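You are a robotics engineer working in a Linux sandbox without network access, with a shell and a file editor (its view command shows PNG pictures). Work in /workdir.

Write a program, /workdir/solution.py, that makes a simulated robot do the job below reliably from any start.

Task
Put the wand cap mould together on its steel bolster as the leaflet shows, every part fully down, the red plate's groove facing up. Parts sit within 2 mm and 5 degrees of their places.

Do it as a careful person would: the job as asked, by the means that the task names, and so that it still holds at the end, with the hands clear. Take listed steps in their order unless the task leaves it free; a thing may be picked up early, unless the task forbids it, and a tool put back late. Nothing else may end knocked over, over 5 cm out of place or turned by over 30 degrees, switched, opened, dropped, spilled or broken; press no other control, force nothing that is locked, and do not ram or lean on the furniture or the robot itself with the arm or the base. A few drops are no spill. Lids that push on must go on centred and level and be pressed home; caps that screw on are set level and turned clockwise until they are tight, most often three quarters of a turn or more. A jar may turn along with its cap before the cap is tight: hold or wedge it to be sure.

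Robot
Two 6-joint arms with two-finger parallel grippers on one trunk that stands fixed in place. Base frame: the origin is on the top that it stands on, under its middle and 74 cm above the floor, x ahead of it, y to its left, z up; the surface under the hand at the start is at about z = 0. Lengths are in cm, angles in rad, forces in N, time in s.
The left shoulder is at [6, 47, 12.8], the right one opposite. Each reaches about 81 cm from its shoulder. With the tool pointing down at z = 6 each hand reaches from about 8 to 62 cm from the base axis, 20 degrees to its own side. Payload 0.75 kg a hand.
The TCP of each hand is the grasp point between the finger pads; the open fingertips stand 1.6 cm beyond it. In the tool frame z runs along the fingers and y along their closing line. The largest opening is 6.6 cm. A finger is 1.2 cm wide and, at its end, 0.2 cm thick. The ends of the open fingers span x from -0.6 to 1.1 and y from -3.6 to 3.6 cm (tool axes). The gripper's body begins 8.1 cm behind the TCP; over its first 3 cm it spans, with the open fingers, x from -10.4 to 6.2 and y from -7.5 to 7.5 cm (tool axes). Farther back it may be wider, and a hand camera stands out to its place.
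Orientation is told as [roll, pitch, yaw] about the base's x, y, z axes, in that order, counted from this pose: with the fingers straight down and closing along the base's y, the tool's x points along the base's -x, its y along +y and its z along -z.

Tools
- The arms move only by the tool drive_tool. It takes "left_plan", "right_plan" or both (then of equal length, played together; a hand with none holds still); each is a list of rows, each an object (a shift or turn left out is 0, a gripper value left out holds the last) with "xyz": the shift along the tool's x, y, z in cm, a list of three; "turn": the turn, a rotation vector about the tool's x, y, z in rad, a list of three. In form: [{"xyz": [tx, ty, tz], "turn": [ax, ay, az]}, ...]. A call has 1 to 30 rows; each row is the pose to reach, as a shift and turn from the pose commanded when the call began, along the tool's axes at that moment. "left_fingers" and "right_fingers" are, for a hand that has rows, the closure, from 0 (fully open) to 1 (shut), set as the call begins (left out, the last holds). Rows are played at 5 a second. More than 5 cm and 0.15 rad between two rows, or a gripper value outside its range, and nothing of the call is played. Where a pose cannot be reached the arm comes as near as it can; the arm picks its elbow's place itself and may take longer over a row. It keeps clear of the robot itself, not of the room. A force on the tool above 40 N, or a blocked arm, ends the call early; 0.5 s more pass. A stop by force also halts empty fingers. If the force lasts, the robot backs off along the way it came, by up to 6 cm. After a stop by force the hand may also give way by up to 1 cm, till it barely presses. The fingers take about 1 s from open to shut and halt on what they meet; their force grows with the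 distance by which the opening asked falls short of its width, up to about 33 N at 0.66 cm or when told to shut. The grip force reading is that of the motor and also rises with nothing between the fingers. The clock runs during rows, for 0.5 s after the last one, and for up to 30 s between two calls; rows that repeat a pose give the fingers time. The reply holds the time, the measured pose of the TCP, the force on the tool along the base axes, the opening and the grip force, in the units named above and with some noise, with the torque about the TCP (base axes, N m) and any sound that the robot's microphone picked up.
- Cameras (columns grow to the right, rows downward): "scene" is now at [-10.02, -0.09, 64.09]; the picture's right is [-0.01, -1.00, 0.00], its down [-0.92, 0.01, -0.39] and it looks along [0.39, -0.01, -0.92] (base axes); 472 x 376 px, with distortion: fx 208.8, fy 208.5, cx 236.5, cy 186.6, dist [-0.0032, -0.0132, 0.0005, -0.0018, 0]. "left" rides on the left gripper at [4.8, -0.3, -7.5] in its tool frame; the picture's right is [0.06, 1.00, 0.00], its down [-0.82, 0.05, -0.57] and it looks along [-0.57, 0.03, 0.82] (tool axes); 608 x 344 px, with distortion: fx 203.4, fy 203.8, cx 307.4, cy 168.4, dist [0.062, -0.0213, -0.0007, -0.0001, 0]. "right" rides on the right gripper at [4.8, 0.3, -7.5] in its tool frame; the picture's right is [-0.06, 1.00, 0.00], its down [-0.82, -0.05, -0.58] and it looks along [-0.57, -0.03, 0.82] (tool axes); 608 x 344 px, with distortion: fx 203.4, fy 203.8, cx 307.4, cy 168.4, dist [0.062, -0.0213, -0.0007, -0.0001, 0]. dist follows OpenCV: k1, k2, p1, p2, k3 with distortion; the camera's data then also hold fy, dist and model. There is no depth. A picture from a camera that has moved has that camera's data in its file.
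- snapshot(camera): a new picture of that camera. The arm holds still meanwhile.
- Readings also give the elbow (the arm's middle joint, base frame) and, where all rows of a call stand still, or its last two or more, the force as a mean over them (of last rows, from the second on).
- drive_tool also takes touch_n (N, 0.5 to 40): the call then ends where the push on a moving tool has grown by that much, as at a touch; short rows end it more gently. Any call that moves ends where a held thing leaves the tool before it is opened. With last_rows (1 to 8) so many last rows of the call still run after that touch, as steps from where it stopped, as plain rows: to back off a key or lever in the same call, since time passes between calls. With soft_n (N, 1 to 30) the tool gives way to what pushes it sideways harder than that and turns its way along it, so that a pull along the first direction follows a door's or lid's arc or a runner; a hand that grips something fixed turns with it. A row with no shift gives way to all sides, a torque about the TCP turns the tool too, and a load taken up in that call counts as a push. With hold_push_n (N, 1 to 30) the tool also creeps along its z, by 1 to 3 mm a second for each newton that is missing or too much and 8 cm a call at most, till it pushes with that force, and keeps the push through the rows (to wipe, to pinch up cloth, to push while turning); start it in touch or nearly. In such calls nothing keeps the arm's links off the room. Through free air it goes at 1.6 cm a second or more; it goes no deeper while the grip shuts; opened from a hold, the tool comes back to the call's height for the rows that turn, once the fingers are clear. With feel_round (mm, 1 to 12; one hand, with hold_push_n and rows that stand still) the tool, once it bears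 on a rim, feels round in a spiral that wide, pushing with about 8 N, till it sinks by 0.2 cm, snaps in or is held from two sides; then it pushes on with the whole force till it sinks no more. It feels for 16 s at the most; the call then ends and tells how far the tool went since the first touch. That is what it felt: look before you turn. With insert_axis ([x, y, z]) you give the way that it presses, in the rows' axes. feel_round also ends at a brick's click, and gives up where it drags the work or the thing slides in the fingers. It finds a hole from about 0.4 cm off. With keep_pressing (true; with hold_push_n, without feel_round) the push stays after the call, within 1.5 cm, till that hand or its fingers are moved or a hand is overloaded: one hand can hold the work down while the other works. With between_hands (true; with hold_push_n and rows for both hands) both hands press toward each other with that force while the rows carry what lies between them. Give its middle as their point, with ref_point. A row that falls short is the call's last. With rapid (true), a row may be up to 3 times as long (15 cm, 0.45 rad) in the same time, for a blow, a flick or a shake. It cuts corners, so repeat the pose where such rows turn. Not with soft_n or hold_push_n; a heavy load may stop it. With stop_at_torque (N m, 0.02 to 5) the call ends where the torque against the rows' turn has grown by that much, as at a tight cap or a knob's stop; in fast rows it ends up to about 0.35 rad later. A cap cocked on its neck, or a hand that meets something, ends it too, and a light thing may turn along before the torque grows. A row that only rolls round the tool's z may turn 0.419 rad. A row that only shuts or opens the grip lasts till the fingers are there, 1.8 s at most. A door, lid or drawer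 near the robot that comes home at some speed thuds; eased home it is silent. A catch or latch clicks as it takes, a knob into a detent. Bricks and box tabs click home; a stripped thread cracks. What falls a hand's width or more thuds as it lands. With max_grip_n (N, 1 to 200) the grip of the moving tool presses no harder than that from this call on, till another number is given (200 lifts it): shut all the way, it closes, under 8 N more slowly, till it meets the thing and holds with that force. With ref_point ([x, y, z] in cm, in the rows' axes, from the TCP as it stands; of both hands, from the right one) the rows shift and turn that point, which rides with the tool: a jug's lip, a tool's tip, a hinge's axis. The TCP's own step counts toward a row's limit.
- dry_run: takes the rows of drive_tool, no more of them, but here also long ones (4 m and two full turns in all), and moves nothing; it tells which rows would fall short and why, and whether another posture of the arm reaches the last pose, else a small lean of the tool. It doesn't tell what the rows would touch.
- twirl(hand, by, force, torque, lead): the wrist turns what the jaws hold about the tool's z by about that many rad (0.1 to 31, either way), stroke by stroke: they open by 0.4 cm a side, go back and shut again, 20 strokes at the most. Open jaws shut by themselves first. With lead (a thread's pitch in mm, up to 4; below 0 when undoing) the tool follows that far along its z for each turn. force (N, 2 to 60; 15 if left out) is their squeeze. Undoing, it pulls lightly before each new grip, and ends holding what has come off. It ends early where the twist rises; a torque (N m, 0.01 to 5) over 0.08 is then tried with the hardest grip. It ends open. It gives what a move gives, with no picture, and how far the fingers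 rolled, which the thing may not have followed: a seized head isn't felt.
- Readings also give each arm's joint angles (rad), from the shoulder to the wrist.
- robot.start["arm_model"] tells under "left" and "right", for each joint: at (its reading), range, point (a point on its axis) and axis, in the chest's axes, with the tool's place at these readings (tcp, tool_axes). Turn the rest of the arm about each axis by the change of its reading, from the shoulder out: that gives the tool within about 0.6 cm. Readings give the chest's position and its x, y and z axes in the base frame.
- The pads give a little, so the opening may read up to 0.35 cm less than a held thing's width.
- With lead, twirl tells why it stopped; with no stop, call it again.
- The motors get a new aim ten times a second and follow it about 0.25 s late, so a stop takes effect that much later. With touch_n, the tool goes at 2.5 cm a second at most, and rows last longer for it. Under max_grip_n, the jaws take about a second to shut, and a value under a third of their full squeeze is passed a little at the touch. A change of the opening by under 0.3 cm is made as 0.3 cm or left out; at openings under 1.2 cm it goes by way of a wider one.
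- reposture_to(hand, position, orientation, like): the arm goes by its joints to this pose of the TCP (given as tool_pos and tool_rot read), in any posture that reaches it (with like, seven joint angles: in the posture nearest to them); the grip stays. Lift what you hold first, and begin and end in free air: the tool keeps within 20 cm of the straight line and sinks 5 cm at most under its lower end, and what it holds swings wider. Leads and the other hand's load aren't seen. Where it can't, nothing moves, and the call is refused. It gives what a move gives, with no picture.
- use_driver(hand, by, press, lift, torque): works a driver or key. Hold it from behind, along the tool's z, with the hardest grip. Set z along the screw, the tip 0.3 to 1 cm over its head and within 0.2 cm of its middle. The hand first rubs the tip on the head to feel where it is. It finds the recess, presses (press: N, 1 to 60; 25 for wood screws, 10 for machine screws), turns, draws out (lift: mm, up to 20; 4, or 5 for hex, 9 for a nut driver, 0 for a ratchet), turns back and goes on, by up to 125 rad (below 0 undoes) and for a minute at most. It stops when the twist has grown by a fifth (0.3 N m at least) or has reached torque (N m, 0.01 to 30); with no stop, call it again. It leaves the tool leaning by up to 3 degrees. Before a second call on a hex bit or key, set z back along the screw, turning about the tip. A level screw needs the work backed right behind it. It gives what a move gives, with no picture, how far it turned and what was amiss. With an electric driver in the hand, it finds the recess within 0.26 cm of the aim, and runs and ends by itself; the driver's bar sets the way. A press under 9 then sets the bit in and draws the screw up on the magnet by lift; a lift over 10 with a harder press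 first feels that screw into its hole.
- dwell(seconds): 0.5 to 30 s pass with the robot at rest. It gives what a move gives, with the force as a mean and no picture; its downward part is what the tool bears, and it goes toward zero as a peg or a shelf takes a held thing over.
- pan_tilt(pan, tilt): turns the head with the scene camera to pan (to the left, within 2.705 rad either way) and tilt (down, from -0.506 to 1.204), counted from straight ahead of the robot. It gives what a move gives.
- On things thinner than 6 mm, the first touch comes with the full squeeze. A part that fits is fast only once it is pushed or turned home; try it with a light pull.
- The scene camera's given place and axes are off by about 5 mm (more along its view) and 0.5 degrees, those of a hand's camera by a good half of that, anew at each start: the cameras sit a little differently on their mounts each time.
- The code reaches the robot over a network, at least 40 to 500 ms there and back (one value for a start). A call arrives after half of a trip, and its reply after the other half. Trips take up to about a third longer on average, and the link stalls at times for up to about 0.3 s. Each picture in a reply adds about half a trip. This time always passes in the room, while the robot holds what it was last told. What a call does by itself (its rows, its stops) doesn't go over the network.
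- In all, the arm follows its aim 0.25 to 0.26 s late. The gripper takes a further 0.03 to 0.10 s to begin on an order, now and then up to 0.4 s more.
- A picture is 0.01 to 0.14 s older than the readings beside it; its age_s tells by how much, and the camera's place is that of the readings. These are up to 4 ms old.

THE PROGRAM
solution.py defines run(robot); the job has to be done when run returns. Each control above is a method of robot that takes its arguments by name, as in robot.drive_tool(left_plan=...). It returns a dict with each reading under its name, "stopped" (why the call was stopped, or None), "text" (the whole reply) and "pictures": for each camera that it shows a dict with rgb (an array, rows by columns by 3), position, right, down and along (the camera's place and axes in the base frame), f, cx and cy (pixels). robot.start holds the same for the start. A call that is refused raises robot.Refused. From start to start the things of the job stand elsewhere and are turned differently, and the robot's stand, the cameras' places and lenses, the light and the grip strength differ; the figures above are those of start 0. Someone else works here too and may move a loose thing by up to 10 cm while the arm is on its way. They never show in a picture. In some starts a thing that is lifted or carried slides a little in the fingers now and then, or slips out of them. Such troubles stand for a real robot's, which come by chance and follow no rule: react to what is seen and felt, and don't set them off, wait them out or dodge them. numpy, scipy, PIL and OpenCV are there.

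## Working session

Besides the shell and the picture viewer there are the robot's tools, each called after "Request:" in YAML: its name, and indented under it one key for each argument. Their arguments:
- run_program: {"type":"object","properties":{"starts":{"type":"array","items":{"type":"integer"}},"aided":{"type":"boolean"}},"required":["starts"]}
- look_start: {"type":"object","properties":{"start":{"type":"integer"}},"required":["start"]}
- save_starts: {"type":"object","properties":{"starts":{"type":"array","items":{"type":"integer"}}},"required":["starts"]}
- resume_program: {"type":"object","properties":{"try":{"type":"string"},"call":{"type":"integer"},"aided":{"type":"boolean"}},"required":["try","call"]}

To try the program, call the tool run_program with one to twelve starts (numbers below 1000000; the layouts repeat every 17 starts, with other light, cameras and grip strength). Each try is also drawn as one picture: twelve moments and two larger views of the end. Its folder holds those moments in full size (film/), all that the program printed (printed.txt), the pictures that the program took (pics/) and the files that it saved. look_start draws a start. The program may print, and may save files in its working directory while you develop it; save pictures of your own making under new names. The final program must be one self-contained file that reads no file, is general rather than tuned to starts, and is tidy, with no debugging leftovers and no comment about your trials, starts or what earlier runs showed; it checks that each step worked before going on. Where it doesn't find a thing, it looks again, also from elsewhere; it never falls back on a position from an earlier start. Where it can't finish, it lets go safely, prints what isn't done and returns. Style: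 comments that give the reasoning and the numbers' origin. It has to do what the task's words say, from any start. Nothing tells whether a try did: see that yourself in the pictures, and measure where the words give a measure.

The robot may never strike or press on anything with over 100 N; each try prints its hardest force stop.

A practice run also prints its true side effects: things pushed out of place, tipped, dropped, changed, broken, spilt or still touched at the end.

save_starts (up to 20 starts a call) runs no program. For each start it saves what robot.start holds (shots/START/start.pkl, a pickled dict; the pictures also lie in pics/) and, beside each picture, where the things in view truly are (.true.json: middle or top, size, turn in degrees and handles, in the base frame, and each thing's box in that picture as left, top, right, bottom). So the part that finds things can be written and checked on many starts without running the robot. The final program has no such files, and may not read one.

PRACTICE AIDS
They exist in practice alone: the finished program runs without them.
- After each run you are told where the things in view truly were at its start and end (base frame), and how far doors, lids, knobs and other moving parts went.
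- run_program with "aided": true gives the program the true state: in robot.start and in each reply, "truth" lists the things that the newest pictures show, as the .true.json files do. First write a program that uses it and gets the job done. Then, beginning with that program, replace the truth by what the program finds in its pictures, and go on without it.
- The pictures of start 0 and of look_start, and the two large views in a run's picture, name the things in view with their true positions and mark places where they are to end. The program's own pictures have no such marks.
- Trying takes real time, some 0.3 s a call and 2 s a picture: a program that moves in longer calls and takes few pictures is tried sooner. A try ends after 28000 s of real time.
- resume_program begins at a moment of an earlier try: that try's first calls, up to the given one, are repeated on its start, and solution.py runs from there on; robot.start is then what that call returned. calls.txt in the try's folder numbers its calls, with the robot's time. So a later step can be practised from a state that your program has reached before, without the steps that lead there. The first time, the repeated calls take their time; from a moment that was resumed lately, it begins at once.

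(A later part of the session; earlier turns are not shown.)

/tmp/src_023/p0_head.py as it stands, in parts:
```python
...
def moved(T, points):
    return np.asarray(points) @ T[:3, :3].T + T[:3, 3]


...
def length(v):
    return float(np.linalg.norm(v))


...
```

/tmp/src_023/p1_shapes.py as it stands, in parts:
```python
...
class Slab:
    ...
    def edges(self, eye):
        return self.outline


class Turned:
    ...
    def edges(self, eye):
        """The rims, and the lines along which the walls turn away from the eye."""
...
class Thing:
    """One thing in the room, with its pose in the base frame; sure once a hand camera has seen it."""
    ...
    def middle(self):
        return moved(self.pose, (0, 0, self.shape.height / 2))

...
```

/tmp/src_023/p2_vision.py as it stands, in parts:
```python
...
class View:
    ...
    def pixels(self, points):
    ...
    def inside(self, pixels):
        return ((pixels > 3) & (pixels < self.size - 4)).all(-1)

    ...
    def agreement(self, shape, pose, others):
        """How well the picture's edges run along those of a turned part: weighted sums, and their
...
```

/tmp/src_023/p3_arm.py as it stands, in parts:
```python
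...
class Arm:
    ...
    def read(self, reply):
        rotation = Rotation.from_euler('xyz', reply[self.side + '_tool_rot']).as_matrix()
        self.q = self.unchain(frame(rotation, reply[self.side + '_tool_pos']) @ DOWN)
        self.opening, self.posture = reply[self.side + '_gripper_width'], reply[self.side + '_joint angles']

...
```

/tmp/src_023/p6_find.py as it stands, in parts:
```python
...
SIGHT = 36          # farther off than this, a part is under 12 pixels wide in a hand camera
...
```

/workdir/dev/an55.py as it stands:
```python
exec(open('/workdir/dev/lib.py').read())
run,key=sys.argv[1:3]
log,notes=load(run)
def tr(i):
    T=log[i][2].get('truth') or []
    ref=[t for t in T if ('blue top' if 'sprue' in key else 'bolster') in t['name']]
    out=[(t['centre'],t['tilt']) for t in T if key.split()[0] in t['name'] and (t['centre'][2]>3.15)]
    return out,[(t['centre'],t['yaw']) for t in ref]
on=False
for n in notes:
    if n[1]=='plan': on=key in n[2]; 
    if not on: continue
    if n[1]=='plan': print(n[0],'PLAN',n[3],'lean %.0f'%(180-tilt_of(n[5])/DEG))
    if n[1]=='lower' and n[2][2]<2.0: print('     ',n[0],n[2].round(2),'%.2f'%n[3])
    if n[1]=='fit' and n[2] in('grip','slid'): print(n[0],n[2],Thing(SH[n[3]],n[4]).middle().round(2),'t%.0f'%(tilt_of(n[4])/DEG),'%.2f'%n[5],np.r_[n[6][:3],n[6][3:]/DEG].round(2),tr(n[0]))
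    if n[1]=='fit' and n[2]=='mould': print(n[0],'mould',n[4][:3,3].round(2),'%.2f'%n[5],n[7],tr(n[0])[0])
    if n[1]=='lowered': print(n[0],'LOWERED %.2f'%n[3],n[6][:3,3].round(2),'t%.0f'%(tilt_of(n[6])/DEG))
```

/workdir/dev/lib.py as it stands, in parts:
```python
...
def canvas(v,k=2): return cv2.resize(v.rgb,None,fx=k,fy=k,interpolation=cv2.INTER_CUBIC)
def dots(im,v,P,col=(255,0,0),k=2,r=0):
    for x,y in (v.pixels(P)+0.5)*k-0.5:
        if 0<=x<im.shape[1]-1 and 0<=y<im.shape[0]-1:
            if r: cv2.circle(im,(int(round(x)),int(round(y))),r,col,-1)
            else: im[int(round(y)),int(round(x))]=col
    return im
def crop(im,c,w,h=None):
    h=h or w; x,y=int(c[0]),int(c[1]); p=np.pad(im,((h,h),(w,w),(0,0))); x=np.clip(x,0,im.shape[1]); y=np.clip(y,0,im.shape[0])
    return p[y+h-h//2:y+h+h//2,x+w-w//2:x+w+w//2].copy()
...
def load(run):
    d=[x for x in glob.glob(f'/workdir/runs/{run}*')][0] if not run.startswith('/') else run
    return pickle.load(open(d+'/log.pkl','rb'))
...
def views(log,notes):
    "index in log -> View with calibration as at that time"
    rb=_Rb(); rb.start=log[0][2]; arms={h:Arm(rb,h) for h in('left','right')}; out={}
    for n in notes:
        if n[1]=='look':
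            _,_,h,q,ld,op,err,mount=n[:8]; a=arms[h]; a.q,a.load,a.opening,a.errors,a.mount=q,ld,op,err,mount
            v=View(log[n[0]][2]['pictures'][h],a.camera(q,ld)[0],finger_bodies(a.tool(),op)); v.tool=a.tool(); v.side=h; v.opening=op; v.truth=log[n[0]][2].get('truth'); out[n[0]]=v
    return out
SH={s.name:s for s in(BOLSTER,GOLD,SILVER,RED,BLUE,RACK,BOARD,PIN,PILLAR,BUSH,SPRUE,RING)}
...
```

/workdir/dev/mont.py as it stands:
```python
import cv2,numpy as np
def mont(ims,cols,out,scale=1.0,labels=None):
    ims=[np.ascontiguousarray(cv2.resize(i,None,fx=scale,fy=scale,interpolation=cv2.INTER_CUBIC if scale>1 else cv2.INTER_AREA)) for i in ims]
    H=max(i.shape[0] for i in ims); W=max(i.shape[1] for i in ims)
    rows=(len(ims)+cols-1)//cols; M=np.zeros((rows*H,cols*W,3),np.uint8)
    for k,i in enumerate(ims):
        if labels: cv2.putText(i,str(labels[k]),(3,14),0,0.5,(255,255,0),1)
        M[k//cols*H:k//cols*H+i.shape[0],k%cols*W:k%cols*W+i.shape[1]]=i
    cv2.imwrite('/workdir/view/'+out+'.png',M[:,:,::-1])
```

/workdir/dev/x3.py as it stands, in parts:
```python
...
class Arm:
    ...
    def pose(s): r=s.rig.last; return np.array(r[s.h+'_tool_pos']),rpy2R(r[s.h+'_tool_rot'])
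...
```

```bash
cd /workdir && export OMP_NUM_THREADS=1; python dev/show.py 023_start74 0 99999 -lower -cal -guess -scan -mould | grep -n -E "sprue|ring|trouble" | cut -c1-210 | head -70
```

```text
132:695 plan sprue bush right @[ 21.67 -22.24  -0.  ]t0 @[0.36 0.48 3.04]t168
133:699 fit pre sprue bush @[ 21.63 -22.26  -0.05]t0 0.75 [-0.03 -0.02 -0.05  0.04 -0.03  3.54] 1.11
135:707 fit pre sprue bush @[ 21.67 -22.22  -0.14]t0 0.87 [ 0.04  0.04 -0.09  0.05 -0.02 -1.21] 0.97
136:708 shut sprue bush 2.26
137:714 fit grip sprue bush @[26.01 -4.9  10.26]t0 0.77 [-0.04  0.05  0.09 -0.11 -0.36 -0.04]
138:728 fit slid sprue bush @[32.39  1.39  7.47]t21 0.68 [ -0.3    0.03   0.31   0.03 -22.23  -0.01]
139:728 fit grip sprue bush @[32.44  2.47  7.63]t2 0.57 [-0.03  0.03  0.    0.06  0.18 -0.01]
140:728 lowered sprue bush 1.09 0.12 [1.2999999999999998] @[-0.17 -0.11  1.08]t2
141:732 fit slid sprue bush @[24.31 -1.13 10.2 ]t23 0.75 [ -0.27   0.02   0.26   0.02 -23.1   -0.01]
142:732 fit grip sprue bush @[24.31 -1.13 10.2 ]t23 0.75 [ -0.27   0.02   0.26   0.02 -23.1   -0.01]
143:745 fit slid sprue bush @[32.57  3.2   6.71]t14 0.89 [-0.42 -0.    0.51 -0.03 12.23 -0.02]
144:745 fit grip sprue bush @[32.57  3.2   6.71]t14 0.89 [-0.42 -0.    0.51 -0.03 12.23 -0.02]
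145:745 lowered sprue bush 0.67 0.10 [1.2999999999999998] @[-0.64 -0.55  0.04]t14
146:749 fit slid sprue bush @[39.83  4.64  9.71]t0 0.92 [-0.43 -0.    0.6  -0.02  0.38 -0.01]
147:749 fit grip sprue bush @[39.83  4.64  9.71]t0 0.92 [-0.43 -0.    0.6  -0.02  0.38 -0.01]
148:760 fit slid sprue bush @[31.97  3.12  7.12]t19 0.73 [-0.09  0.01 -0.45 -0.07 18.76 -0.06]
149:760 fit grip sprue bush @[32.29  2.39  6.69]t0 0.82 [-0.   -0.02 -0.01  0.02 -0.03  0.03]
150:760 lowered sprue bush -0.01 0.10 [1.2999999999999998] @[-0.03 -0.02 -0.01]t0
151:768 fit seat sprue bush @[32.13  2.15  7.77]t3 0.40 [ 0.03  0.05  1.07 -2.77 -0.54 -0.  ] 0.06
152:772 fit seat sprue bush @[31.96  2.07  8.04]t3 0.33 [ 0.06 -0.14  1.34 -2.32 -2.22 -0.08] 0.03
153:775 fit seat sprue bush @[31.93  2.01  8.12]t5 0.32 [ 0.1  -0.18  1.42 -4.59 -2.45  0.32] 0.01
155:794 plan sprue bush right @[32.35  2.09  9.11]t90 @[-0.34 -0.    3.18]t135
156:797 fit pre sprue bush @[32.28  2.2   9.01]t90 0.73 [ 0.1  -0.03 -0.13 -0.44  0.03 -0.  ] 0.98
158:805 fit pre sprue bush @[32.23  2.3   8.91]t90 0.69 [ 0.1  -0.02 -0.11 -1.05 -0.06 -0.  ] 0.91
159:806 shut sprue bush 2.29
160:812 fit slid sprue bush @[21.17  1.91  4.64]t1 0.59 [ 0.    0.06 -0.19  0.23  0.96 -0.25]
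161:812 fit grip sprue bush @[21.16  1.95  4.63]t1 0.57 [-0.01  0.06 -0.17  0.2   0.7  -0.22]
162:831 plan sprue bush left @[21.  2.  0.]t0 @[-0.15 -0.58  3.04]t168
163:838 fit pre sprue bush @[21.28  1.99  0.05]t0 0.89 [-0.09 -0.27  0.05 -0.06  0.01  0.  ] 1.12
165:845 fit pre sprue bush @[21.25  1.97 -0.02]t0 0.92 [-0.01  0.03 -0.07 -0.11  0.02 -0.02] 1.04
166:846 shut sprue bush 2.29
167:851 fit grip sprue bush @[21.94 -1.04 10.56]t0 0.96 [ 0.03  0.04  0.04  0.   -0.48  0.  ]
168:862 fit grip sprue bush @[32.18  2.17  6.53]t1 0.85 [-0.01  0.    0.06  0.    0.4   0.  ]
169:862 lowered sprue bush -0.06 0.18 [1.2999999999999998] @[ 0.08  0.07 -0.12]t1
170:869 fit seat sprue bush @[32.03  2.16  6.64]t2 0.92 [ 0.02  0.11 -0.06  2.02  0.14 -0.  ] 0.71
172:874 plan locating ring right @[ 45.58 -31.96   0.1 ]t6 @[ 0.15 -0.03  1.98]t164
173:878 fit pre locating ring @[ 45.51 -31.94   0.2 ]t12 0.62 [-0.07  0.02  0.11  0.05 -5.63 -0.05] 1.18
174:878 plan locating ring right @[ 45.51 -31.94   0.2 ]t12 @[ 0.15 -0.02  1.98]t164
175:881 fit pre locating ring @[ 45.57 -31.96   0.21]t13 0.62 [ 0.06 -0.02 -0.01  0.24 -1.06 -0.01] 1.17
177:889 fit pre locating ring @[ 45.42 -31.94   0.22]t20 0.50 [-0.15  0.02  0.05 -0.94 -7.42 -0.09] 0.90
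179:896 shut locating ring 4.71
180:901 fit slid locating ring @[41.38  0.24 12.02]t7 0.48 [-0.6   0.05  0.48 -0.15  6.85  0.07]
181:901 fit grip locating ring @[41.17 -0.05 12.19]t4 0.31 [-0.13  0.07  0.12 -0.04 -4.53  0.06]
182:917 fit slid locating ring @[32.18  2.35  8.56]t18 0.72 [-0.38  0.01 -0.03 -0.33 20.03  0.07]
183:917 fit grip locating ring @[32.18  2.35  8.56]t18 0.72 [-0.38  0.01 -0.03 -0.33 20.03  0.07]
184:917 lowered locating ring 0.35 0.10 [1.5] @[ 0.16 -0.07  0.53]t18
185:921 fit slid locating ring @[41.17 -0.18 12.17]t20 0.56 [-0.42  0.    0.08 -0.21 19.82  0.05]
186:921 fit grip locating ring @[41.14 -0.18 12.06]t0 0.39 [-0.05  0.02  0.04 -0.08  0.15  0.02]
187:951 trouble the locating ring has slipped out of the fingers
188:954 trouble the right arm was stopped: row 1 (row 1: the arm can't take that pose from this posture; short by 0.0 cm and 0.052 rad)
189:960 fit seat locating ring @[31.93  1.88  9.88]t4 0.42 [ 0.26 -0.07  1.88  2.58  2.61 -0.01] 0.78
190:964 fit seat locating ring @[32.52  2.31  9.24]t23 0.40 [ 0.03  0.62  1.24 23.11 -3.58 -0.29] 0.63
191:968 fit seat locating ring @[32.32  2.53  9.58]t32 0.47 [-0.24  0.5   1.58 32.32 -0.53 -2.62] 0.54
193:1137 trouble no locating ring is to be found
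195:1294 trouble no locating ring is to be found
197:1456 trouble no locating ring is to be found
199:1609 trouble no locating ring is to be found
201:1762 trouble no locating ring is to be found
203:1929 trouble no locating ring is to be found
205:2096 trouble no locating ring is to be found
207:2240 trouble no locating ring is to be found
```

```bash
cd /workdir && export OMP_NUM_THREADS=1; python dev/an55.py 023_start74 sprue | grep -v "^     " | cut -c1-200; python dev/an55.py 023_start74 "locating ring" | cut -c1-200; cat > dev/an60.py <<'EOF'
exec(open('/workdir/dev/lib.py').read())
log,notes=load(sys.argv[1]); a,b=map(int,sys.argv[2:4]); keys=sys.argv[4:]; last=None
for i in range(a,min(b,len(log))):
    k,ar,r=log[i]
    T=[(t['name'][:6],t['centre'],t['tilt']) for t in r.get('truth') or [] if any(x in t['name'] for x in keys)]
    if T and T!=last: print(i,k,T); last=T
EOF
python dev/an60.py 023_start74 860 1000 sprue ring
```

```text
695 PLAN right lean 12
714 grip [26.01 -4.89 11.64] t0 0.77 [-0.04  0.05  0.09 -0.11 -0.36 -0.04] ([([25.7, -4.6, 11.9], 1)], [([32.0, 2.5, 7.3], 109.0)])
714 mould [32.05  2.05  0.01] 0.63 83 [([25.7, -4.6, 11.9], 1)]
717 mould [32.39  2.14 -0.14] 0.93 88 [([31.6, 2.5, 11.6], 1)]
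728 slid [32.4   1.88  8.76] t21 0.68 [ -0.3    0.03   0.31   0.03 -22.23  -0.01] ([([32.0, 2.8, 9.4], 2)], [([32.0, 2.5, 7.3], 109.0)])
728 grip [32.43  2.43  9.  ] t2 0.57 [-0.03  0.03  0.    0.06  0.18 -0.01] ([([32.0, 2.8, 9.4], 2)], [([32.0, 2.5, 7.3], 109.0)])
728 LOWERED 1.09 [-0.17 -0.11  1.08] t2
732 slid [24.35 -0.58 11.47] t23 0.75 [ -0.27   0.02   0.26   0.02 -23.1   -0.01] ([([24.0, 0.2, 11.9], 1)], [([32.0, 2.5, 7.3], 109.0)])
732 grip [24.35 -0.58 11.47] t23 0.75 [ -0.27   0.02   0.26   0.02 -23.1   -0.01] ([([24.0, 0.2, 11.9], 1)], [([32.0, 2.5, 7.3], 109.0)])
732 mould [32.06  2.1  -0.  ] 0.43 75 [([24.0, 0.2, 11.9], 1)]
735 mould [32.34  2.24 -0.04] 0.83 111 [([31.7, 2.9, 11.9], 24)]
745 slid [32.54  2.87  8.05] t14 0.89 [-0.42 -0.    0.51 -0.03 12.23 -0.02] ([([32.1, 3.2, 9.5], 25)], [([32.0, 2.5, 7.3], 109.0)])
745 grip [32.54  2.87  8.05] t14 0.89 [-0.42 -0.    0.51 -0.03 12.23 -0.02] ([([32.1, 3.2, 9.5], 25)], [([32.0, 2.5, 7.3], 109.0)])
745 LOWERED 0.67 [-0.64 -0.55  0.04] t14
749 slid [39.84  4.63 11.09] t0 0.92 [-0.43 -0.    0.6  -0.02  0.38 -0.01] ([([39.2, 5.4, 12.6], 24)], [([32.0, 2.5, 7.3], 109.0)])
749 grip [39.84  4.63 11.09] t0 0.92 [-0.43 -0.    0.6  -0.02  0.38 -0.01] ([([39.2, 5.4, 12.6], 24)], [([32.0, 2.5, 7.3], 109.0)])
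749 mould [32.34  2.18  0.01] 1.00 110 [([39.2, 5.4, 12.6], 24)]
752 mould [32.24  2.23 -0.05] 0.91 121 [([31.6, 3.0, 12.6], 23)]
760 slid [32.17  2.73  8.42] t19 0.73 [-0.09  0.01 -0.45 -0.07 18.76 -0.06] ([([31.8, 3.0, 9.5], 23)], [([32.0, 2.5, 7.3], 109.0)])
760 grip [32.3   2.39  8.07] t0 0.82 [-0.   -0.02 -0.01  0.02 -0.03  0.03] ([([31.8, 3.0, 9.5], 23)], [([32.0, 2.5, 7.3], 109.0)])
760 LOWERED -0.01 [-0.03 -0.02 -0.01] t0
768 mould [32.3   2.16 -0.03] 0.85 111 [([32.6, 1.1, 9.2], 90)]
772 mould [32.39  2.25  0.05] 1.00 88 [([32.6, 1.1, 9.2], 90)]
775 mould [32.41  2.12 -0.21] 0.91 151 [([32.6, 1.1, 9.2], 90)]
794 PLAN right lean 45
812 slid [21.15  1.93  6.01] t1 0.59 [ 0.    0.06 -0.19  0.23  0.96 -0.25] ([([21.1, 1.8, 5.9], 2)], [([32.0, 2.6, 7.3], 108.0)])
812 grip [21.15  1.96  6.  ] t1 0.57 [-0.01  0.06 -0.17  0.2   0.7  -0.22] ([([21.1, 1.8, 5.9], 2)], [([32.0, 2.6, 7.3], 108.0)])
831 PLAN left lean 12
851 grip [21.93 -1.04 11.94] t0 0.96 [ 0.03  0.04  0.04  0.   -0.48  0.  ] ([([21.8, -0.8, 12.0], 1)], [([32.0, 2.6, 7.3], 108.0)])
851 mould [32.15  2.18 -0.03] 0.94 100 [([21.8, -0.8, 12.0], 1)]
854 mould [32.15  2.21 -0.03] 0.86 94 [([32.1, 2.6, 11.3], 1)]
862 grip [32.19  2.18  7.91] t1 0.85 [-0.01  0.    0.06  0.    0.4   0.  ] ([([32.0, 2.6, 8.1], 1)], [([32.0, 2.6, 7.3], 108.0)])
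862 LOWERED -0.06 [ 0.08  0.07 -0.12] t1
869 mould [32.09  2.14 -0.02] 0.96 117 [([32.0, 2.5, 8.1], 0)]
874 PLAN right lean 16
878 PLAN right lean 16
901 slid [41.42  0.3  12.6 ] t7 0.48 [-0.6   0.05  0.48 -0.15  6.85  0.07] ([([41.1, 0.6, 13.1], 9)], [([31.8, 2.5, 1.2], -72.0)])
901 grip [41.15 -0.09 12.77] t4 0.31 [-0.13  0.07  0.12 -0.04 -4.53  0.06] ([([41.1, 0.6, 13.1], 9)], [([31.8, 2.5, 1.2], -72.0)])
901 mould [32.15  2.26 -0.06] 0.85 95 [([41.1, 0.6, 13.1], 9)]
904 mould [32.01  2.22  0.04] 0.75 85 [([32.1, 2.7, 12.1], 13)]
      906 [-0.08  0.01  1.79] -0.33
      907 [ 0.05 -0.01  1.96] 0.21
      908 [0.09 0.03 1.69] 0.02
      909 [ 0.04 -0.01  1.43] -0.22
      910 [0.03 0.   1.06] -0.07
      911 [0.13 0.01 0.51] 0.08
      912 [0.14 0.03 0.47] 0.39
      913 [0.15 0.03 0.46] 0.72
      914 [0.15 0.09 0.41] 1.00
      915 [0.16 0.09 0.38] 1.27
      916 [0.15 0.1  0.35] 1.54
917 slid [32.27  2.51  9.11] t18 0.72 [-0.38  0.01 -0.03 -0.33 20.03  0.07] ([([32.0, 2.7, 9.3], 18)], [([31.8, 2.5, 1.2], -72.0)])
917 grip [32.27  2.51  9.11] t18 0.72 [-0.38  0.01 -0.03 -0.33 20.03  0.07] ([([32.0, 2.7, 9.3], 18)], [([31.8, 2.5, 1.2], -72.0)])
917 LOWERED 0.35 [ 0.16 -0.07  0.53] t18
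921 slid [41.28 -0.01 12.72] t20 0.56 [-0.42  0.    0.08 -0.21 19.82  0.05] ([([41.0, 0.4, 13.1], 19)], [([31.8, 2.5, 1.2], -72.0)])
921 grip [41.14 -0.18 12.64] t0 0.39 [-0.05  0.02  0.04 -0.08  0.15  0.02] ([([41.0, 0.4, 13.1], 19)], [([31.8, 2.5, 1.2], -72.0)])
921 mould [32.02  2.14 -0.02] 0.87 99 [([41.0, 0.4, 13.1], 19)]
924 mould [31.94  2.2  -0.04] 0.71 86 [([31.9, 2.5, 12.2], 19)]
      929 [0.02 0.11 1.96] 0.25
      933 [0.11 0.08 1.87] 0.43
      934 [ 0.1  -0.02  1.95] 0.12
      936 [0.05 0.   1.93] -0.03
      937 [0.05 0.03 1.89] 0.26
      938 [0.11 0.04 1.83] 0.24
      939 [ 0.1  -0.03  1.82] 0.28
      940 [ 0.13 -0.08  1.78] 0.26
      941 [ 0.11 -0.09  1.76] 0.54
      942 [ 0.15 -0.08  1.7 ] 0.79
      943 [ 0.14 -0.08  1.72] 0.31
      944 [ 0.15 -0.09  1.68] 0.26
      945 [ 0.18 -0.08  1.66] 0.54
      946 [ 0.2  -0.09  1.64] 0.82
      947 [ 0.22 -0.03  1.55] 1.03
      948 [ 0.24 -0.06  1.38] 1.16
      949 [ 0.28 -0.04  1.15] 1.23
      950 [-0.08 -0.13 -0.33] 0.05
960 mould [31.85  2.16 -0.03] 0.84 125 [([31.9, 2.7, 10.0], 45)]
964 mould [31.9   2.29  0.02] 0.93 74 [([31.9, 2.7, 10.0], 45)]
968 mould [31.9   2.09 -0.02] 0.87 114 [([31.9, 2.7, 10.0], 45)]
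860 drive_tool [('sprue ', [32.0, 2.6, 8.4], 1), ('locati', [45.9, -31.4, 1.0], 12)]
861 drive_tool [('sprue ', [32.0, 2.6, 8.1], 1), ('locati', [45.9, -31.4, 1.0], 12)]
864 drive_tool [('sprue ', [32.0, 2.5, 8.0], 0), ('locati', [45.9, -31.4, 1.0], 12)]
865 drive_tool [('sprue ', [32.0, 2.5, 8.1], 0), ('locati', [45.9, -31.4, 1.0], 12)]
896 drive_tool [('sprue ', [32.0, 2.5, 8.1], 0), ('locati', [46.0, -31.3, 1.1], 12)]
897 drive_tool [('sprue ', [32.0, 2.5, 8.1], 0), ('locati', [46.0, -31.1, 4.7], 12)]
899 drive_tool [('sprue ', [32.0, 2.5, 8.1], 0), ('locati', [44.3, -11.1, 13.7], 6)]
900 drive_tool [('sprue ', [32.0, 2.5, 8.1], 0), ('locati', [41.1, 0.6, 13.1], 9)]
902 dry_run [('sprue ', [32.0, 2.5, 8.1], 0), ('locati', [41.1, 0.6, 13.1], 8)]
903 drive_tool [('sprue ', [32.0, 2.5, 8.1], 0), ('locati', [32.1, 2.7, 12.1], 13)]
905 drive_tool [('sprue ', [32.0, 2.5, 8.1], 0), ('locati', [31.9, 2.9, 11.3], 13)]
906 drive_tool [('sprue ', [32.0, 2.5, 8.1], 0), ('locati', [31.9, 2.8, 10.6], 13)]
907 drive_tool [('sprue ', [32.0, 2.5, 8.1], 0), ('locati', [32.0, 2.8, 10.8], 13)]
908 drive_tool [('sprue ', [32.0, 2.5, 8.1], 0), ('locati', [32.0, 2.8, 10.5], 13)]
909 drive_tool [('sprue ', [32.0, 2.5, 8.1], 0), ('locati', [32.0, 2.8, 10.2], 13)]
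910 drive_tool [('sprue ', [32.0, 2.5, 8.1], 0), ('locati', [32.0, 2.8, 9.9], 13)]
911 drive_tool [('sprue ', [32.0, 2.6, 8.0], 0), ('locati', [32.0, 2.7, 9.4], 19)]
913 drive_tool [('sprue ', [32.0, 2.6, 8.0], 0), ('locati', [32.0, 2.7, 9.3], 19)]
914 drive_tool [('sprue ', [32.0, 2.6, 8.0], 0), ('locati', [32.0, 2.7, 9.3], 18)]
918 drive_tool [('sprue ', [31.5, 2.6, 10.5], 6), ('locati', [31.6, 2.8, 11.7], 19)]
919 dry_run [('sprue ', [31.5, 2.6, 10.5], 7), ('locati', [31.6, 2.8, 11.7], 19)]
920 drive_tool [('sprue ', [32.5, 2.6, 8.8], 41), ('locati', [41.0, 0.4, 13.0], 19)]
921 snapshot [('sprue ', [32.5, 2.6, 8.8], 41), ('locati', [41.0, 0.4, 13.1], 19)]
923 drive_tool [('sprue ', [32.5, 2.6, 8.8], 41), ('locati', [31.9, 2.5, 12.2], 19)]
925 drive_tool [('sprue ', [32.5, 2.6, 8.8], 41), ('locati', [31.8, 2.6, 11.4], 19)]
926 drive_tool [('sprue ', [32.4, 2.6, 8.8], 41), ('locati', [31.9, 2.7, 11.2], 18)]
927 drive_tool [('sprue ', [32.4, 2.6, 8.8], 41), ('locati', [32.0, 2.7, 11.2], 18)]
928 drive_tool [('sprue ', [32.4, 2.6, 8.8], 40), ('locati', [32.0, 2.7, 11.2], 18)]
929 drive_tool [('sprue ', [32.4, 2.6, 8.8], 40), ('locati', [31.9, 2.7, 10.9], 7)]
930 drive_tool [('sprue ', [32.4, 2.6, 8.8], 39), ('locati', [31.9, 2.6, 10.9], 7)]
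931 drive_tool [('sprue ', [32.4, 2.6, 8.8], 40), ('locati', [31.9, 2.6, 10.9], 7)]
933 drive_tool [('sprue ', [32.4, 2.6, 8.8], 40), ('locati', [32.0, 2.7, 10.8], 5)]
934 drive_tool [('sprue ', [32.4, 2.5, 8.8], 39), ('locati', [32.0, 2.6, 10.8], 6)]
935 drive_tool [('sprue ', [32.4, 2.5, 8.8], 38), ('locati', [31.9, 2.5, 10.9], 6)]
936 drive_tool [('sprue ', [32.4, 2.5, 8.8], 38), ('locati', [31.9, 2.6, 10.8], 6)]
937 drive_tool [('sprue ', [32.4, 2.5, 8.8], 39), ('locati', [31.9, 2.6, 10.8], 6)]
938 drive_tool [('sprue ', [32.4, 2.5, 8.8], 40), ('locati', [32.0, 2.6, 10.7], 5)]
939 drive_tool [('sprue ', [32.4, 2.5, 8.8], 39), ('locati', [32.0, 2.6, 10.7], 4)]
940 drive_tool [('sprue ', [32.4, 2.5, 8.8], 40), ('locati', [32.0, 2.5, 10.7], 3)]
941 drive_tool [('sprue ', [32.4, 2.4, 8.8], 40), ('locati', [32.0, 2.5, 10.7], 2)]
942 drive_tool [('sprue ', [32.4, 2.5, 8.8], 40), ('locati', [32.1, 2.5, 10.6], 2)]
943 drive_tool [('sprue ', [32.4, 2.4, 8.8], 40), ('locati', [32.1, 2.5, 10.7], 3)]
944 drive_tool [('sprue ', [32.4, 2.4, 8.8], 40), ('locati', [32.1, 2.5, 10.6], 3)]
945 drive_tool [('sprue ', [32.4, 2.4, 8.8], 40), ('locati', [32.1, 2.5, 10.6], 2)]
947 drive_tool [('sprue ', [32.4, 2.5, 8.8], 40), ('locati', [32.1, 2.6, 10.6], 3)]
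948 drive_tool [('sprue ', [32.4, 2.5, 8.8], 40), ('locati', [32.1, 2.5, 10.5], 3)]
949 drive_tool [('sprue ', [32.4, 2.5, 8.8], 40), ('locati', [32.1, 2.6, 10.5], 3)]
950 drive_tool [('sprue ', [32.3, 2.5, 8.8], 39), ('locati', [31.9, 2.5, 10.3], 27)]
952 drive_tool [('sprue ', [32.3, 2.5, 8.8], 39), ('locati', [31.8, 2.5, 10.3], 27)]
953 drive_tool [('sprue ', [32.3, 2.5, 8.8], 39), ('locati', [31.8, 2.5, 10.3], 28)]
954 drive_tool [('sprue ', [32.3, 2.6, 8.8], 40), ('locati', [32.0, 2.5, 10.0], 44)]
955 drive_tool [('sprue ', [32.3, 2.6, 8.8], 41), ('locati', [31.9, 2.7, 10.0], 45)]
```

```bash
cd /workdir && export OMP_NUM_THREADS=1; python dev/show.py 023_start74 pics 889 901 917 921 960 964 968 760 768
```

```text
(no output)
```

View /workdir/view/a.png

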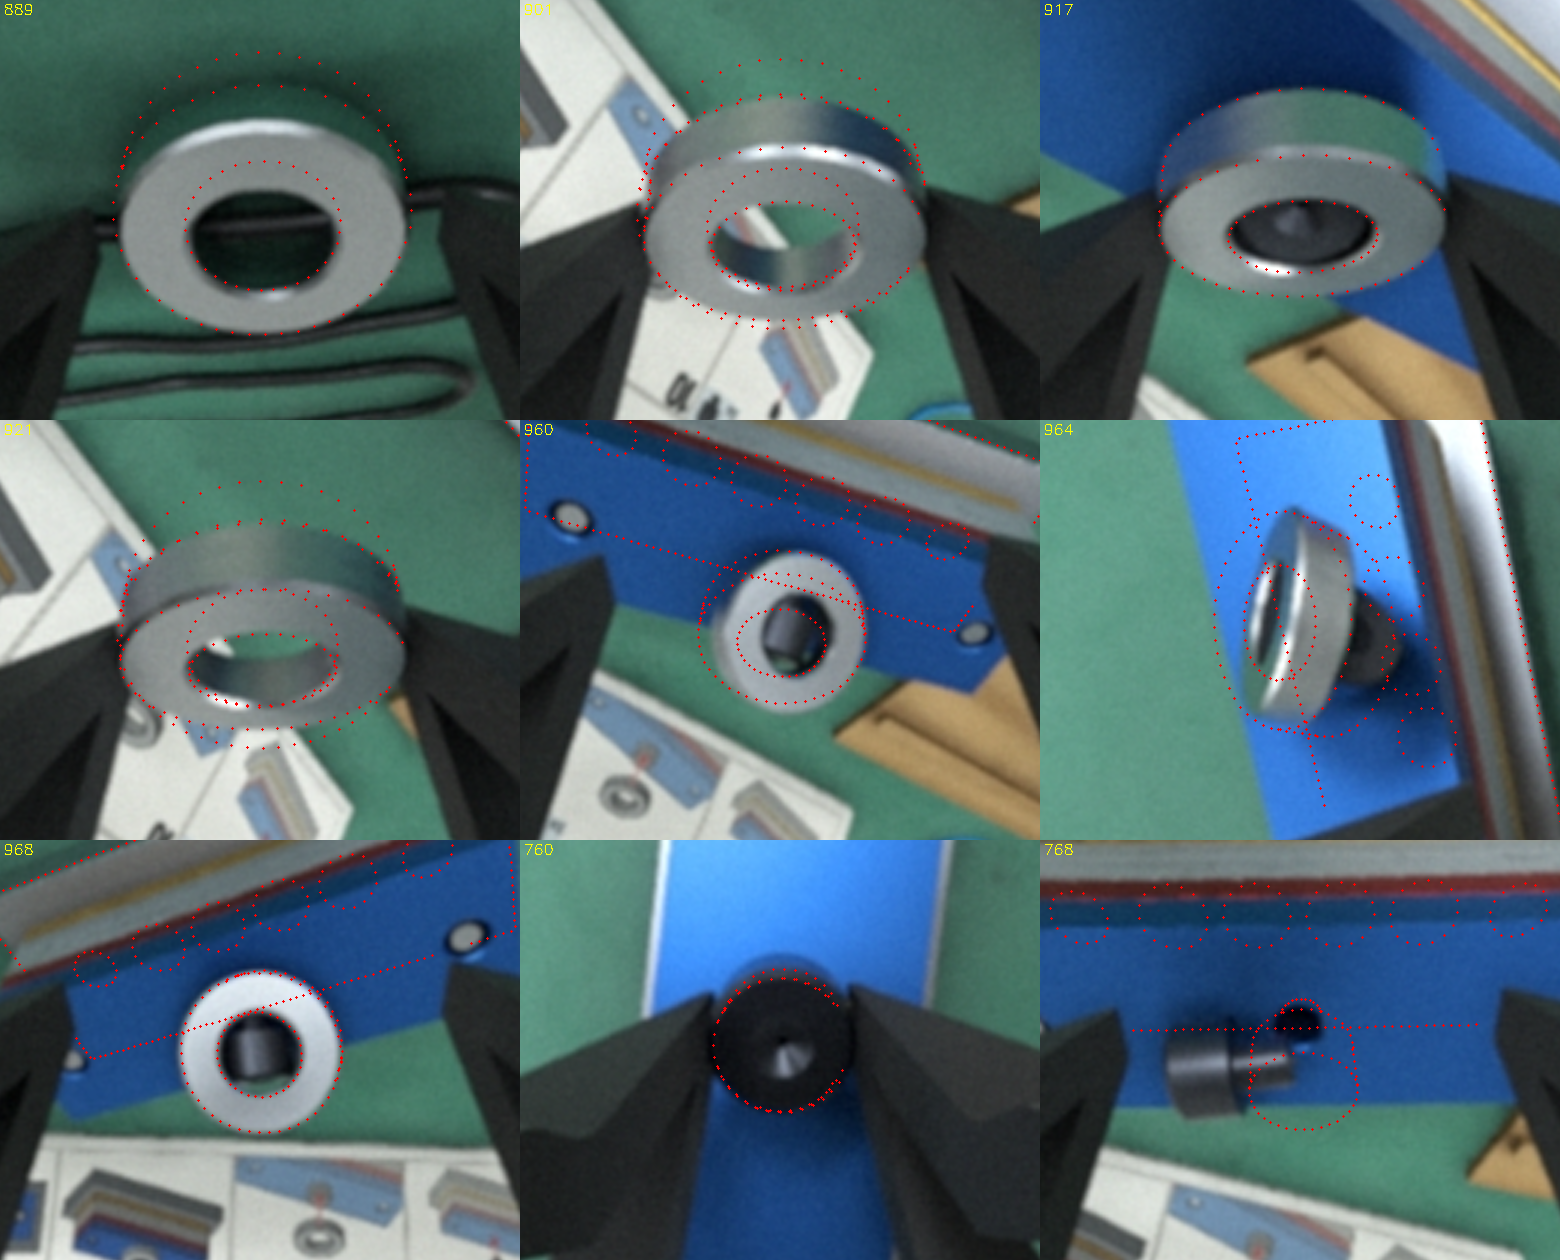

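```bash
cd /workdir && export OMP_NUM_THREADS=1; python dev/show.py 023_start75 330 99999 -lower -cal -scan -mould -guess| cut -c1-200 | head -50; python dev/an60.py 023_start75 300 1600 "core pin" | tail -8 | cut -c1-250; python dev/show.py 023_start75 330 99999 | grep guess | awk '{k=$2 $3 $4 $5 $6 $7 $8; if(!(k in s)){s[k]=1; print}}' | cut -c1-120 | head -50
```

```text
338 fit grip core pin @[32.92 -4.41  0.68]t0 0.91 [-0.03 -0.    0.06 -0.01  0.03 -0.  ]
338 lowered core pin -0.04 0.10 [1.5999999999999999] @[-0.03 -0.04 -0.11]t0
345 fit seat core pin @[32.85 -4.38  0.73]t1 0.77 [-0.03  0.01 -0.07 -1.26 -0.3   0.  ] 0.90
350 scene
350 plan core pin right @[ 14.46 -25.34   0.  ]t0 @[0.43 0.42 4.09]t168
354 fit pre core pin @[ 14.54 -25.55  -0.  ]t0 0.73 [ 0.08 -0.21 -0.   -0.12  0.06  0.39] 0.82
362 reached [-0.01  0.04 -0.07]
363 fit pre core pin @[ 14.52 -25.55  -0.02]t0 0.76 [-0.02  0.   -0.01 -0.06  0.1   0.05] 0.99
364 shut core pin 1.49
367 trouble the right arm was stopped: stopped in row 5 (right hand): the held thing left the tool; the commanded pose is now the measured one
378 scene
515 trouble no core pin is to be found
522 scene
648 trouble no core pin is to be found
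653 scene
782 trouble no core pin is to be found
787 scene
894 trouble the core pin cannot be gripped as it lies
900 scene
1038 trouble no core pin is to be found
1043 scene
1176 trouble no core pin is to be found
1181 scene
1229 plan core pin left @[28.54 15.19  1.95]t95 @[-0.86  0.    2.8 ]t85
1234 fit pre core pin @[29.26 14.88  1.95]t95 0.48 [ 0.03 -0.71 -0.31  0.27 -0.    0.02] 0.44
1234 trouble the core pin is not where it was
1241 scene
1396 trouble no core pin is to be found
1402 scene
1521 trouble no core pin is to be found
367 drive_tool {'stopped': 'stopped in row 5 (right hand): the held thing left the tool; the commanded pose is now the measured one'}
335 drive_tool [('core p', [32.6, 0.5, 3.1], 0), ('core p', [32.7, -2.0, 3.1], 0), ('core p', [32.7, -4.7, 4.2], 1), ('core p', [14.1, -25.5, 2.3], 0)]
336 drive_tool [('core p', [32.6, 0.5, 3.1], 0), ('core p', [32.7, -2.0, 3.1], 0), ('core p', [32.7, -4.7, 3.4], 1), ('core p', [14.1, -25.5, 2.3], 0)]
337 drive_tool [('core p', [32.6, 0.5, 3.1], 0), ('core p', [32.7, -2.0, 3.1], 0), ('core p', [32.7, -4.6, 3.1], 1), ('core p', [14.1, -25.5, 2.3], 0)]
340 drive_tool [('core p', [32.6, 0.5, 3.1], 0), ('core p', [32.7, -2.0, 3.1], 0), ('core p', [32.7, -4.6, 3.1], 0), ('core p', [14.1, -25.5, 2.3], 0)]
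364 drive_tool [('core p', [32.6, 0.5, 3.1], 0), ('core p', [32.7, -2.0, 3.1], 0), ('core p', [32.7, -4.6, 3.1], 0), ('core p', [14.0, -25.5, 2.3], 1)]
365 drive_tool [('core p', [32.6, 0.5, 3.1], 0), ('core p', [32.7, -2.0, 3.1], 0), ('core p', [32.7, -4.6, 3.1], 0), ('core p', [13.9, -25.5, 5.9], 1)]
367 drive_tool [('core p', [32.6, 0.5, 3.1], 0), ('core p', [32.7, -2.0, 3.1], 0), ('core p', [32.7, -4.6, 3.1], 0), ('core p', [17.8, -25.4, 1.1], 88)]
368 drive_tool [('core p', [32.6, 0.5, 3.1], 0), ('core p', [32.7, -2.0, 3.1], 0), ('core p', [32.7, -4.6, 3.1], 0), ('core p', [18.0, -25.4, 0.9], 95)]
393 guess core pin @[ 16.21 -25.39   1.11]t94 0.68 0.00
396 guess core pin @[ 16.19 -25.19   1.14]t94 0.80 0.04
396 guess core pin @[ 17.21 -25.18  -0.  ]t0 0.52 0.03
399 guess core pin @[ 16.2  -25.34   1.14]t94 0.83 0.08
399 guess core pin @[ 17.18 -25.21  -0.  ]t0 0.54 0.07
399 guess core pin @[ 20.55 -26.09   1.12]t94 0.66 0.07
430 guess core pin @[28.37 15.23  1.96]t95 0.55 0.00
437 guess core pin @[41.76 15.26  1.91]t95 0.50 0.64
452 guess core pin @[ 16.77 -24.61   1.12]t95 0.53 1.08
484 guess core pin @[28.14 15.38  2.73]t95 0.70 1.05
493 guess core pin @[28.14 15.38  2.73]t95 0.65 1.05
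493 guess core pin @[31.17 15.34  1.91]t95 0.58 0.99
500 guess core pin @[28.14 15.38  2.73]t95 0.69 1.05
500 guess core pin @[31.17 15.34  1.91]t95 0.65 0.99
503 guess core pin @[28.14 15.38  2.73]t95 0.63 1.10
547 guess core pin @[33.01 10.08  4.93]t95 0.57 0.00
565 guess core pin @[37.36 14.    3.77]t0 0.53 0.00
568 guess core pin @[28.54 15.35  1.94]t95 0.68 0.43
568 guess core pin @[28.05 15.31  2.77]t95 0.68 1.08
576 guess core pin @[28.54 15.35  1.94]t95 0.65 1.21
576 guess core pin @[28.05 15.31  2.77]t95 0.61 1.52
581 guess core pin @[28.05 15.31  2.77]t95 0.62 1.52
584 guess core pin @[28.05 15.31  2.77]t95 0.63 1.52
584 guess core pin @[ 16.15 -25.58   1.11]t94 0.53 1.14
593 guess core pin @[28.05 15.31  2.77]t95 0.58 1.68
601 guess core pin @[ 16.08 -25.3    1.1 ]t94 0.58 1.05
601 guess core pin @[28.05 15.31  2.77]t95 0.57 1.68
605 guess core pin @[50.42  1.65  1.14]t95 0.54 1.38
618 guess core pin @[28.05 15.31  2.77]t95 0.65 1.68
618 guess core pin @[28.54 15.35  1.94]t95 0.58 1.40
621 guess core pin @[28.05 15.31  2.77]t95 0.66 1.68
621 guess core pin @[28.54 15.35  1.94]t95 0.63 1.40
628 guess core pin @[28.54 15.35  1.94]t95 0.64 1.40
631 guess core pin @[28.05 15.31  2.77]t95 0.70 1.68
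631 guess core pin @[28.99 15.28  2.76]t94 0.62 1.69
631 guess core pin @[39.36 15.55  1.96]t94 0.56 1.17
634 guess core pin @[28.54 15.35  1.94]t95 0.67 1.40
634 guess core pin @[28.99 15.28  2.76]t94 0.65 1.69
634 guess core pin @[39.36 15.55  1.96]t94 0.58 1.17
634 guess core pin @[50.32  0.78  1.15]t95 0.57 1.39
634 guess core pin @[50.42  1.65  1.14]t95 0.55 1.38
637 guess core pin @[28.05 15.31  2.77]t95 0.71 1.68
637 guess core pin @[28.99 15.28  2.76]t94 0.66 1.69
637 guess core pin @[50.32  0.78  1.15]t95 0.56 1.39
695 guess core pin @[37.28 14.    3.78]t0 0.55 0.00
698 guess core pin @[27.98 15.33  2.78]t95 0.67 1.26
698 guess core pin @[37.28 14.    3.78]t0 0.52 0.33
703 guess core pin @[40.16 15.48  2.75]t95 0.77 0.81
706 guess core pin @[27.98 15.33  2.78]t95 0.62 1.52
710 guess core pin @[27.98 15.33  2.78]t95 0.63 1.52
```

```bash
cd /workdir && export OMP_NUM_THREADS=1; cat > dev/an61.py <<'EOF'
exec(open('/workdir/dev/lib.py').read())
log,notes=load(sys.argv[1]); a,b=map(int,sys.argv[2:4]); c=np.array(list(map(float,sys.argv[4:7]))); V=views(log,notes)
G=[n for n in notes if n[1]=='guess' and a<=n[0]<=b and length(Thing(SH[n[2]],n[3]).middle()-c)<1.5]
g=max(G,key=lambda n:n[4]); sh,P=SH[g[2]],g[3]; print(g[0],Thing(sh,P).middle(),g[4])
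ims=[];lab=[]
for i in sorted(V):
    v=V[i]
    if a<=i<=b and length(v.pose[:3,3]-c)<SIGHT+2 and v.inside(v.pixels(c)):
        s=v.agreement(sh,P,[]); m=(s[0]/(s[1]+4)).mean()/sh.plain
        im=canvas(v,4); e=v.edges(sh,P,[]); dots(im,v,moved(P,e[::2,:3]),(255,0,0),4,1)
        ims.append(crop(im,v.pixels(c)*4,300)); lab.append('%d m%.2f d%.0f'%(i,m,length(v.pose[:3,3]-c))); print(i,v.side,v.pose[:3,3].round(0),'%.2f'%m,s[1].round(0))
mont(ims[:20],5,'a',1,lab[:20])
EOF
python dev/an61.py 023_start75 370 660 18.3 -25.3 1
```

```text
399 [ 18.431 -25.582   0.961] 0.8254965451994172
381 right [ 20. -45.  26.] 0.57 [29. 31. 42. 33.]
384 right [ 19. -38.  26.] 0.46 [ 3. 30. 57. 30.]
387 right [ 19. -29.  26.] 0.35 [23. 32. 77. 28.]
390 right [ 20. -28.  26.] 0.45 [28. 29. 57. 29.]
393 right [ 11. -21.  26.] 0.71 [20. 41. 13. 35.]
396 right [ 10. -21.  26.] 0.77 [20. 38. 14. 36.]
399 right [ 10. -23.  26.] 0.77 [14. 36. 12. 27.]
402 right [ 28. -31.  26.] 0.52 [24. 40. 20. 39.]
409 right [31. -8. 26.] 0.53 [32. 33. 26. 34.]
452 right [ 10. -13.  26.] 0.55 [ 9. 17.  0.  1.]
456 right [ 22. -12.  26.] 0.44 [24. 34. 60. 29.]
463 right [ 19. -53.  26.] 0.68 [38. 29. 40. 31.]
467 right [ 20. -32.  26.] 0.39 [25. 31. 45. 34.]
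471 right [ 22. -28.  26.] 0.51 [31. 30. 36. 32.]
474 right [31. -4. 26.] 0.39 [32. 37. 25. 34.]
515 right [ 13. -20.  26.] 0.41 [ 2. 24. 14. 30.]
525 right [ 19. -45.  26.] 0.58 [30. 32. 44. 31.]
528 right [ 19. -37.  26.] 0.43 [ 2. 30. 57. 30.]
531 right [ 19. -30.  26.] 0.44 [22. 33. 77. 28.]
534 right [ 19. -21.  26.] 0.53 [23. 29. 57. 34.]
537 right [ 19. -21.  26.] 0.49 [22. 28. 58. 35.]
540 right [ 28. -29.  26.] 0.40 [25. 31.  7. 31.]
547 right [29. -6. 26.] 0.58 [31. 36. 24. 35.]
550 right [11. -5. 26.] 0.00 [0. 0. 0. 0.]
581 right [ 20. -39.  26.] 0.14 [24.  0.  0.  7.]
584 right [ 37. -38.  26.] 0.66 [18. 44. 13. 43.]
590 right [ 20. -16.  26.] 0.47 [23. 29. 68. 31.]
597 right [ 19. -54.  26.] 0.64 [38. 29. 41. 31.]
601 right [ 10. -31.  26.] 0.67 [22. 36. 14. 36.]
605 right [ 38. -16.  26.] 0.48 [16. 39.  9.  2.]
644 right [ 12. -21.  26.] 0.43 [ 2. 23. 14. 29.]
656 right [ 19. -45.  26.] 0.57 [30. 32. 42. 31.]
659 right [ 19. -37.  26.] 0.38 [ 2. 30. 57. 30.]
```

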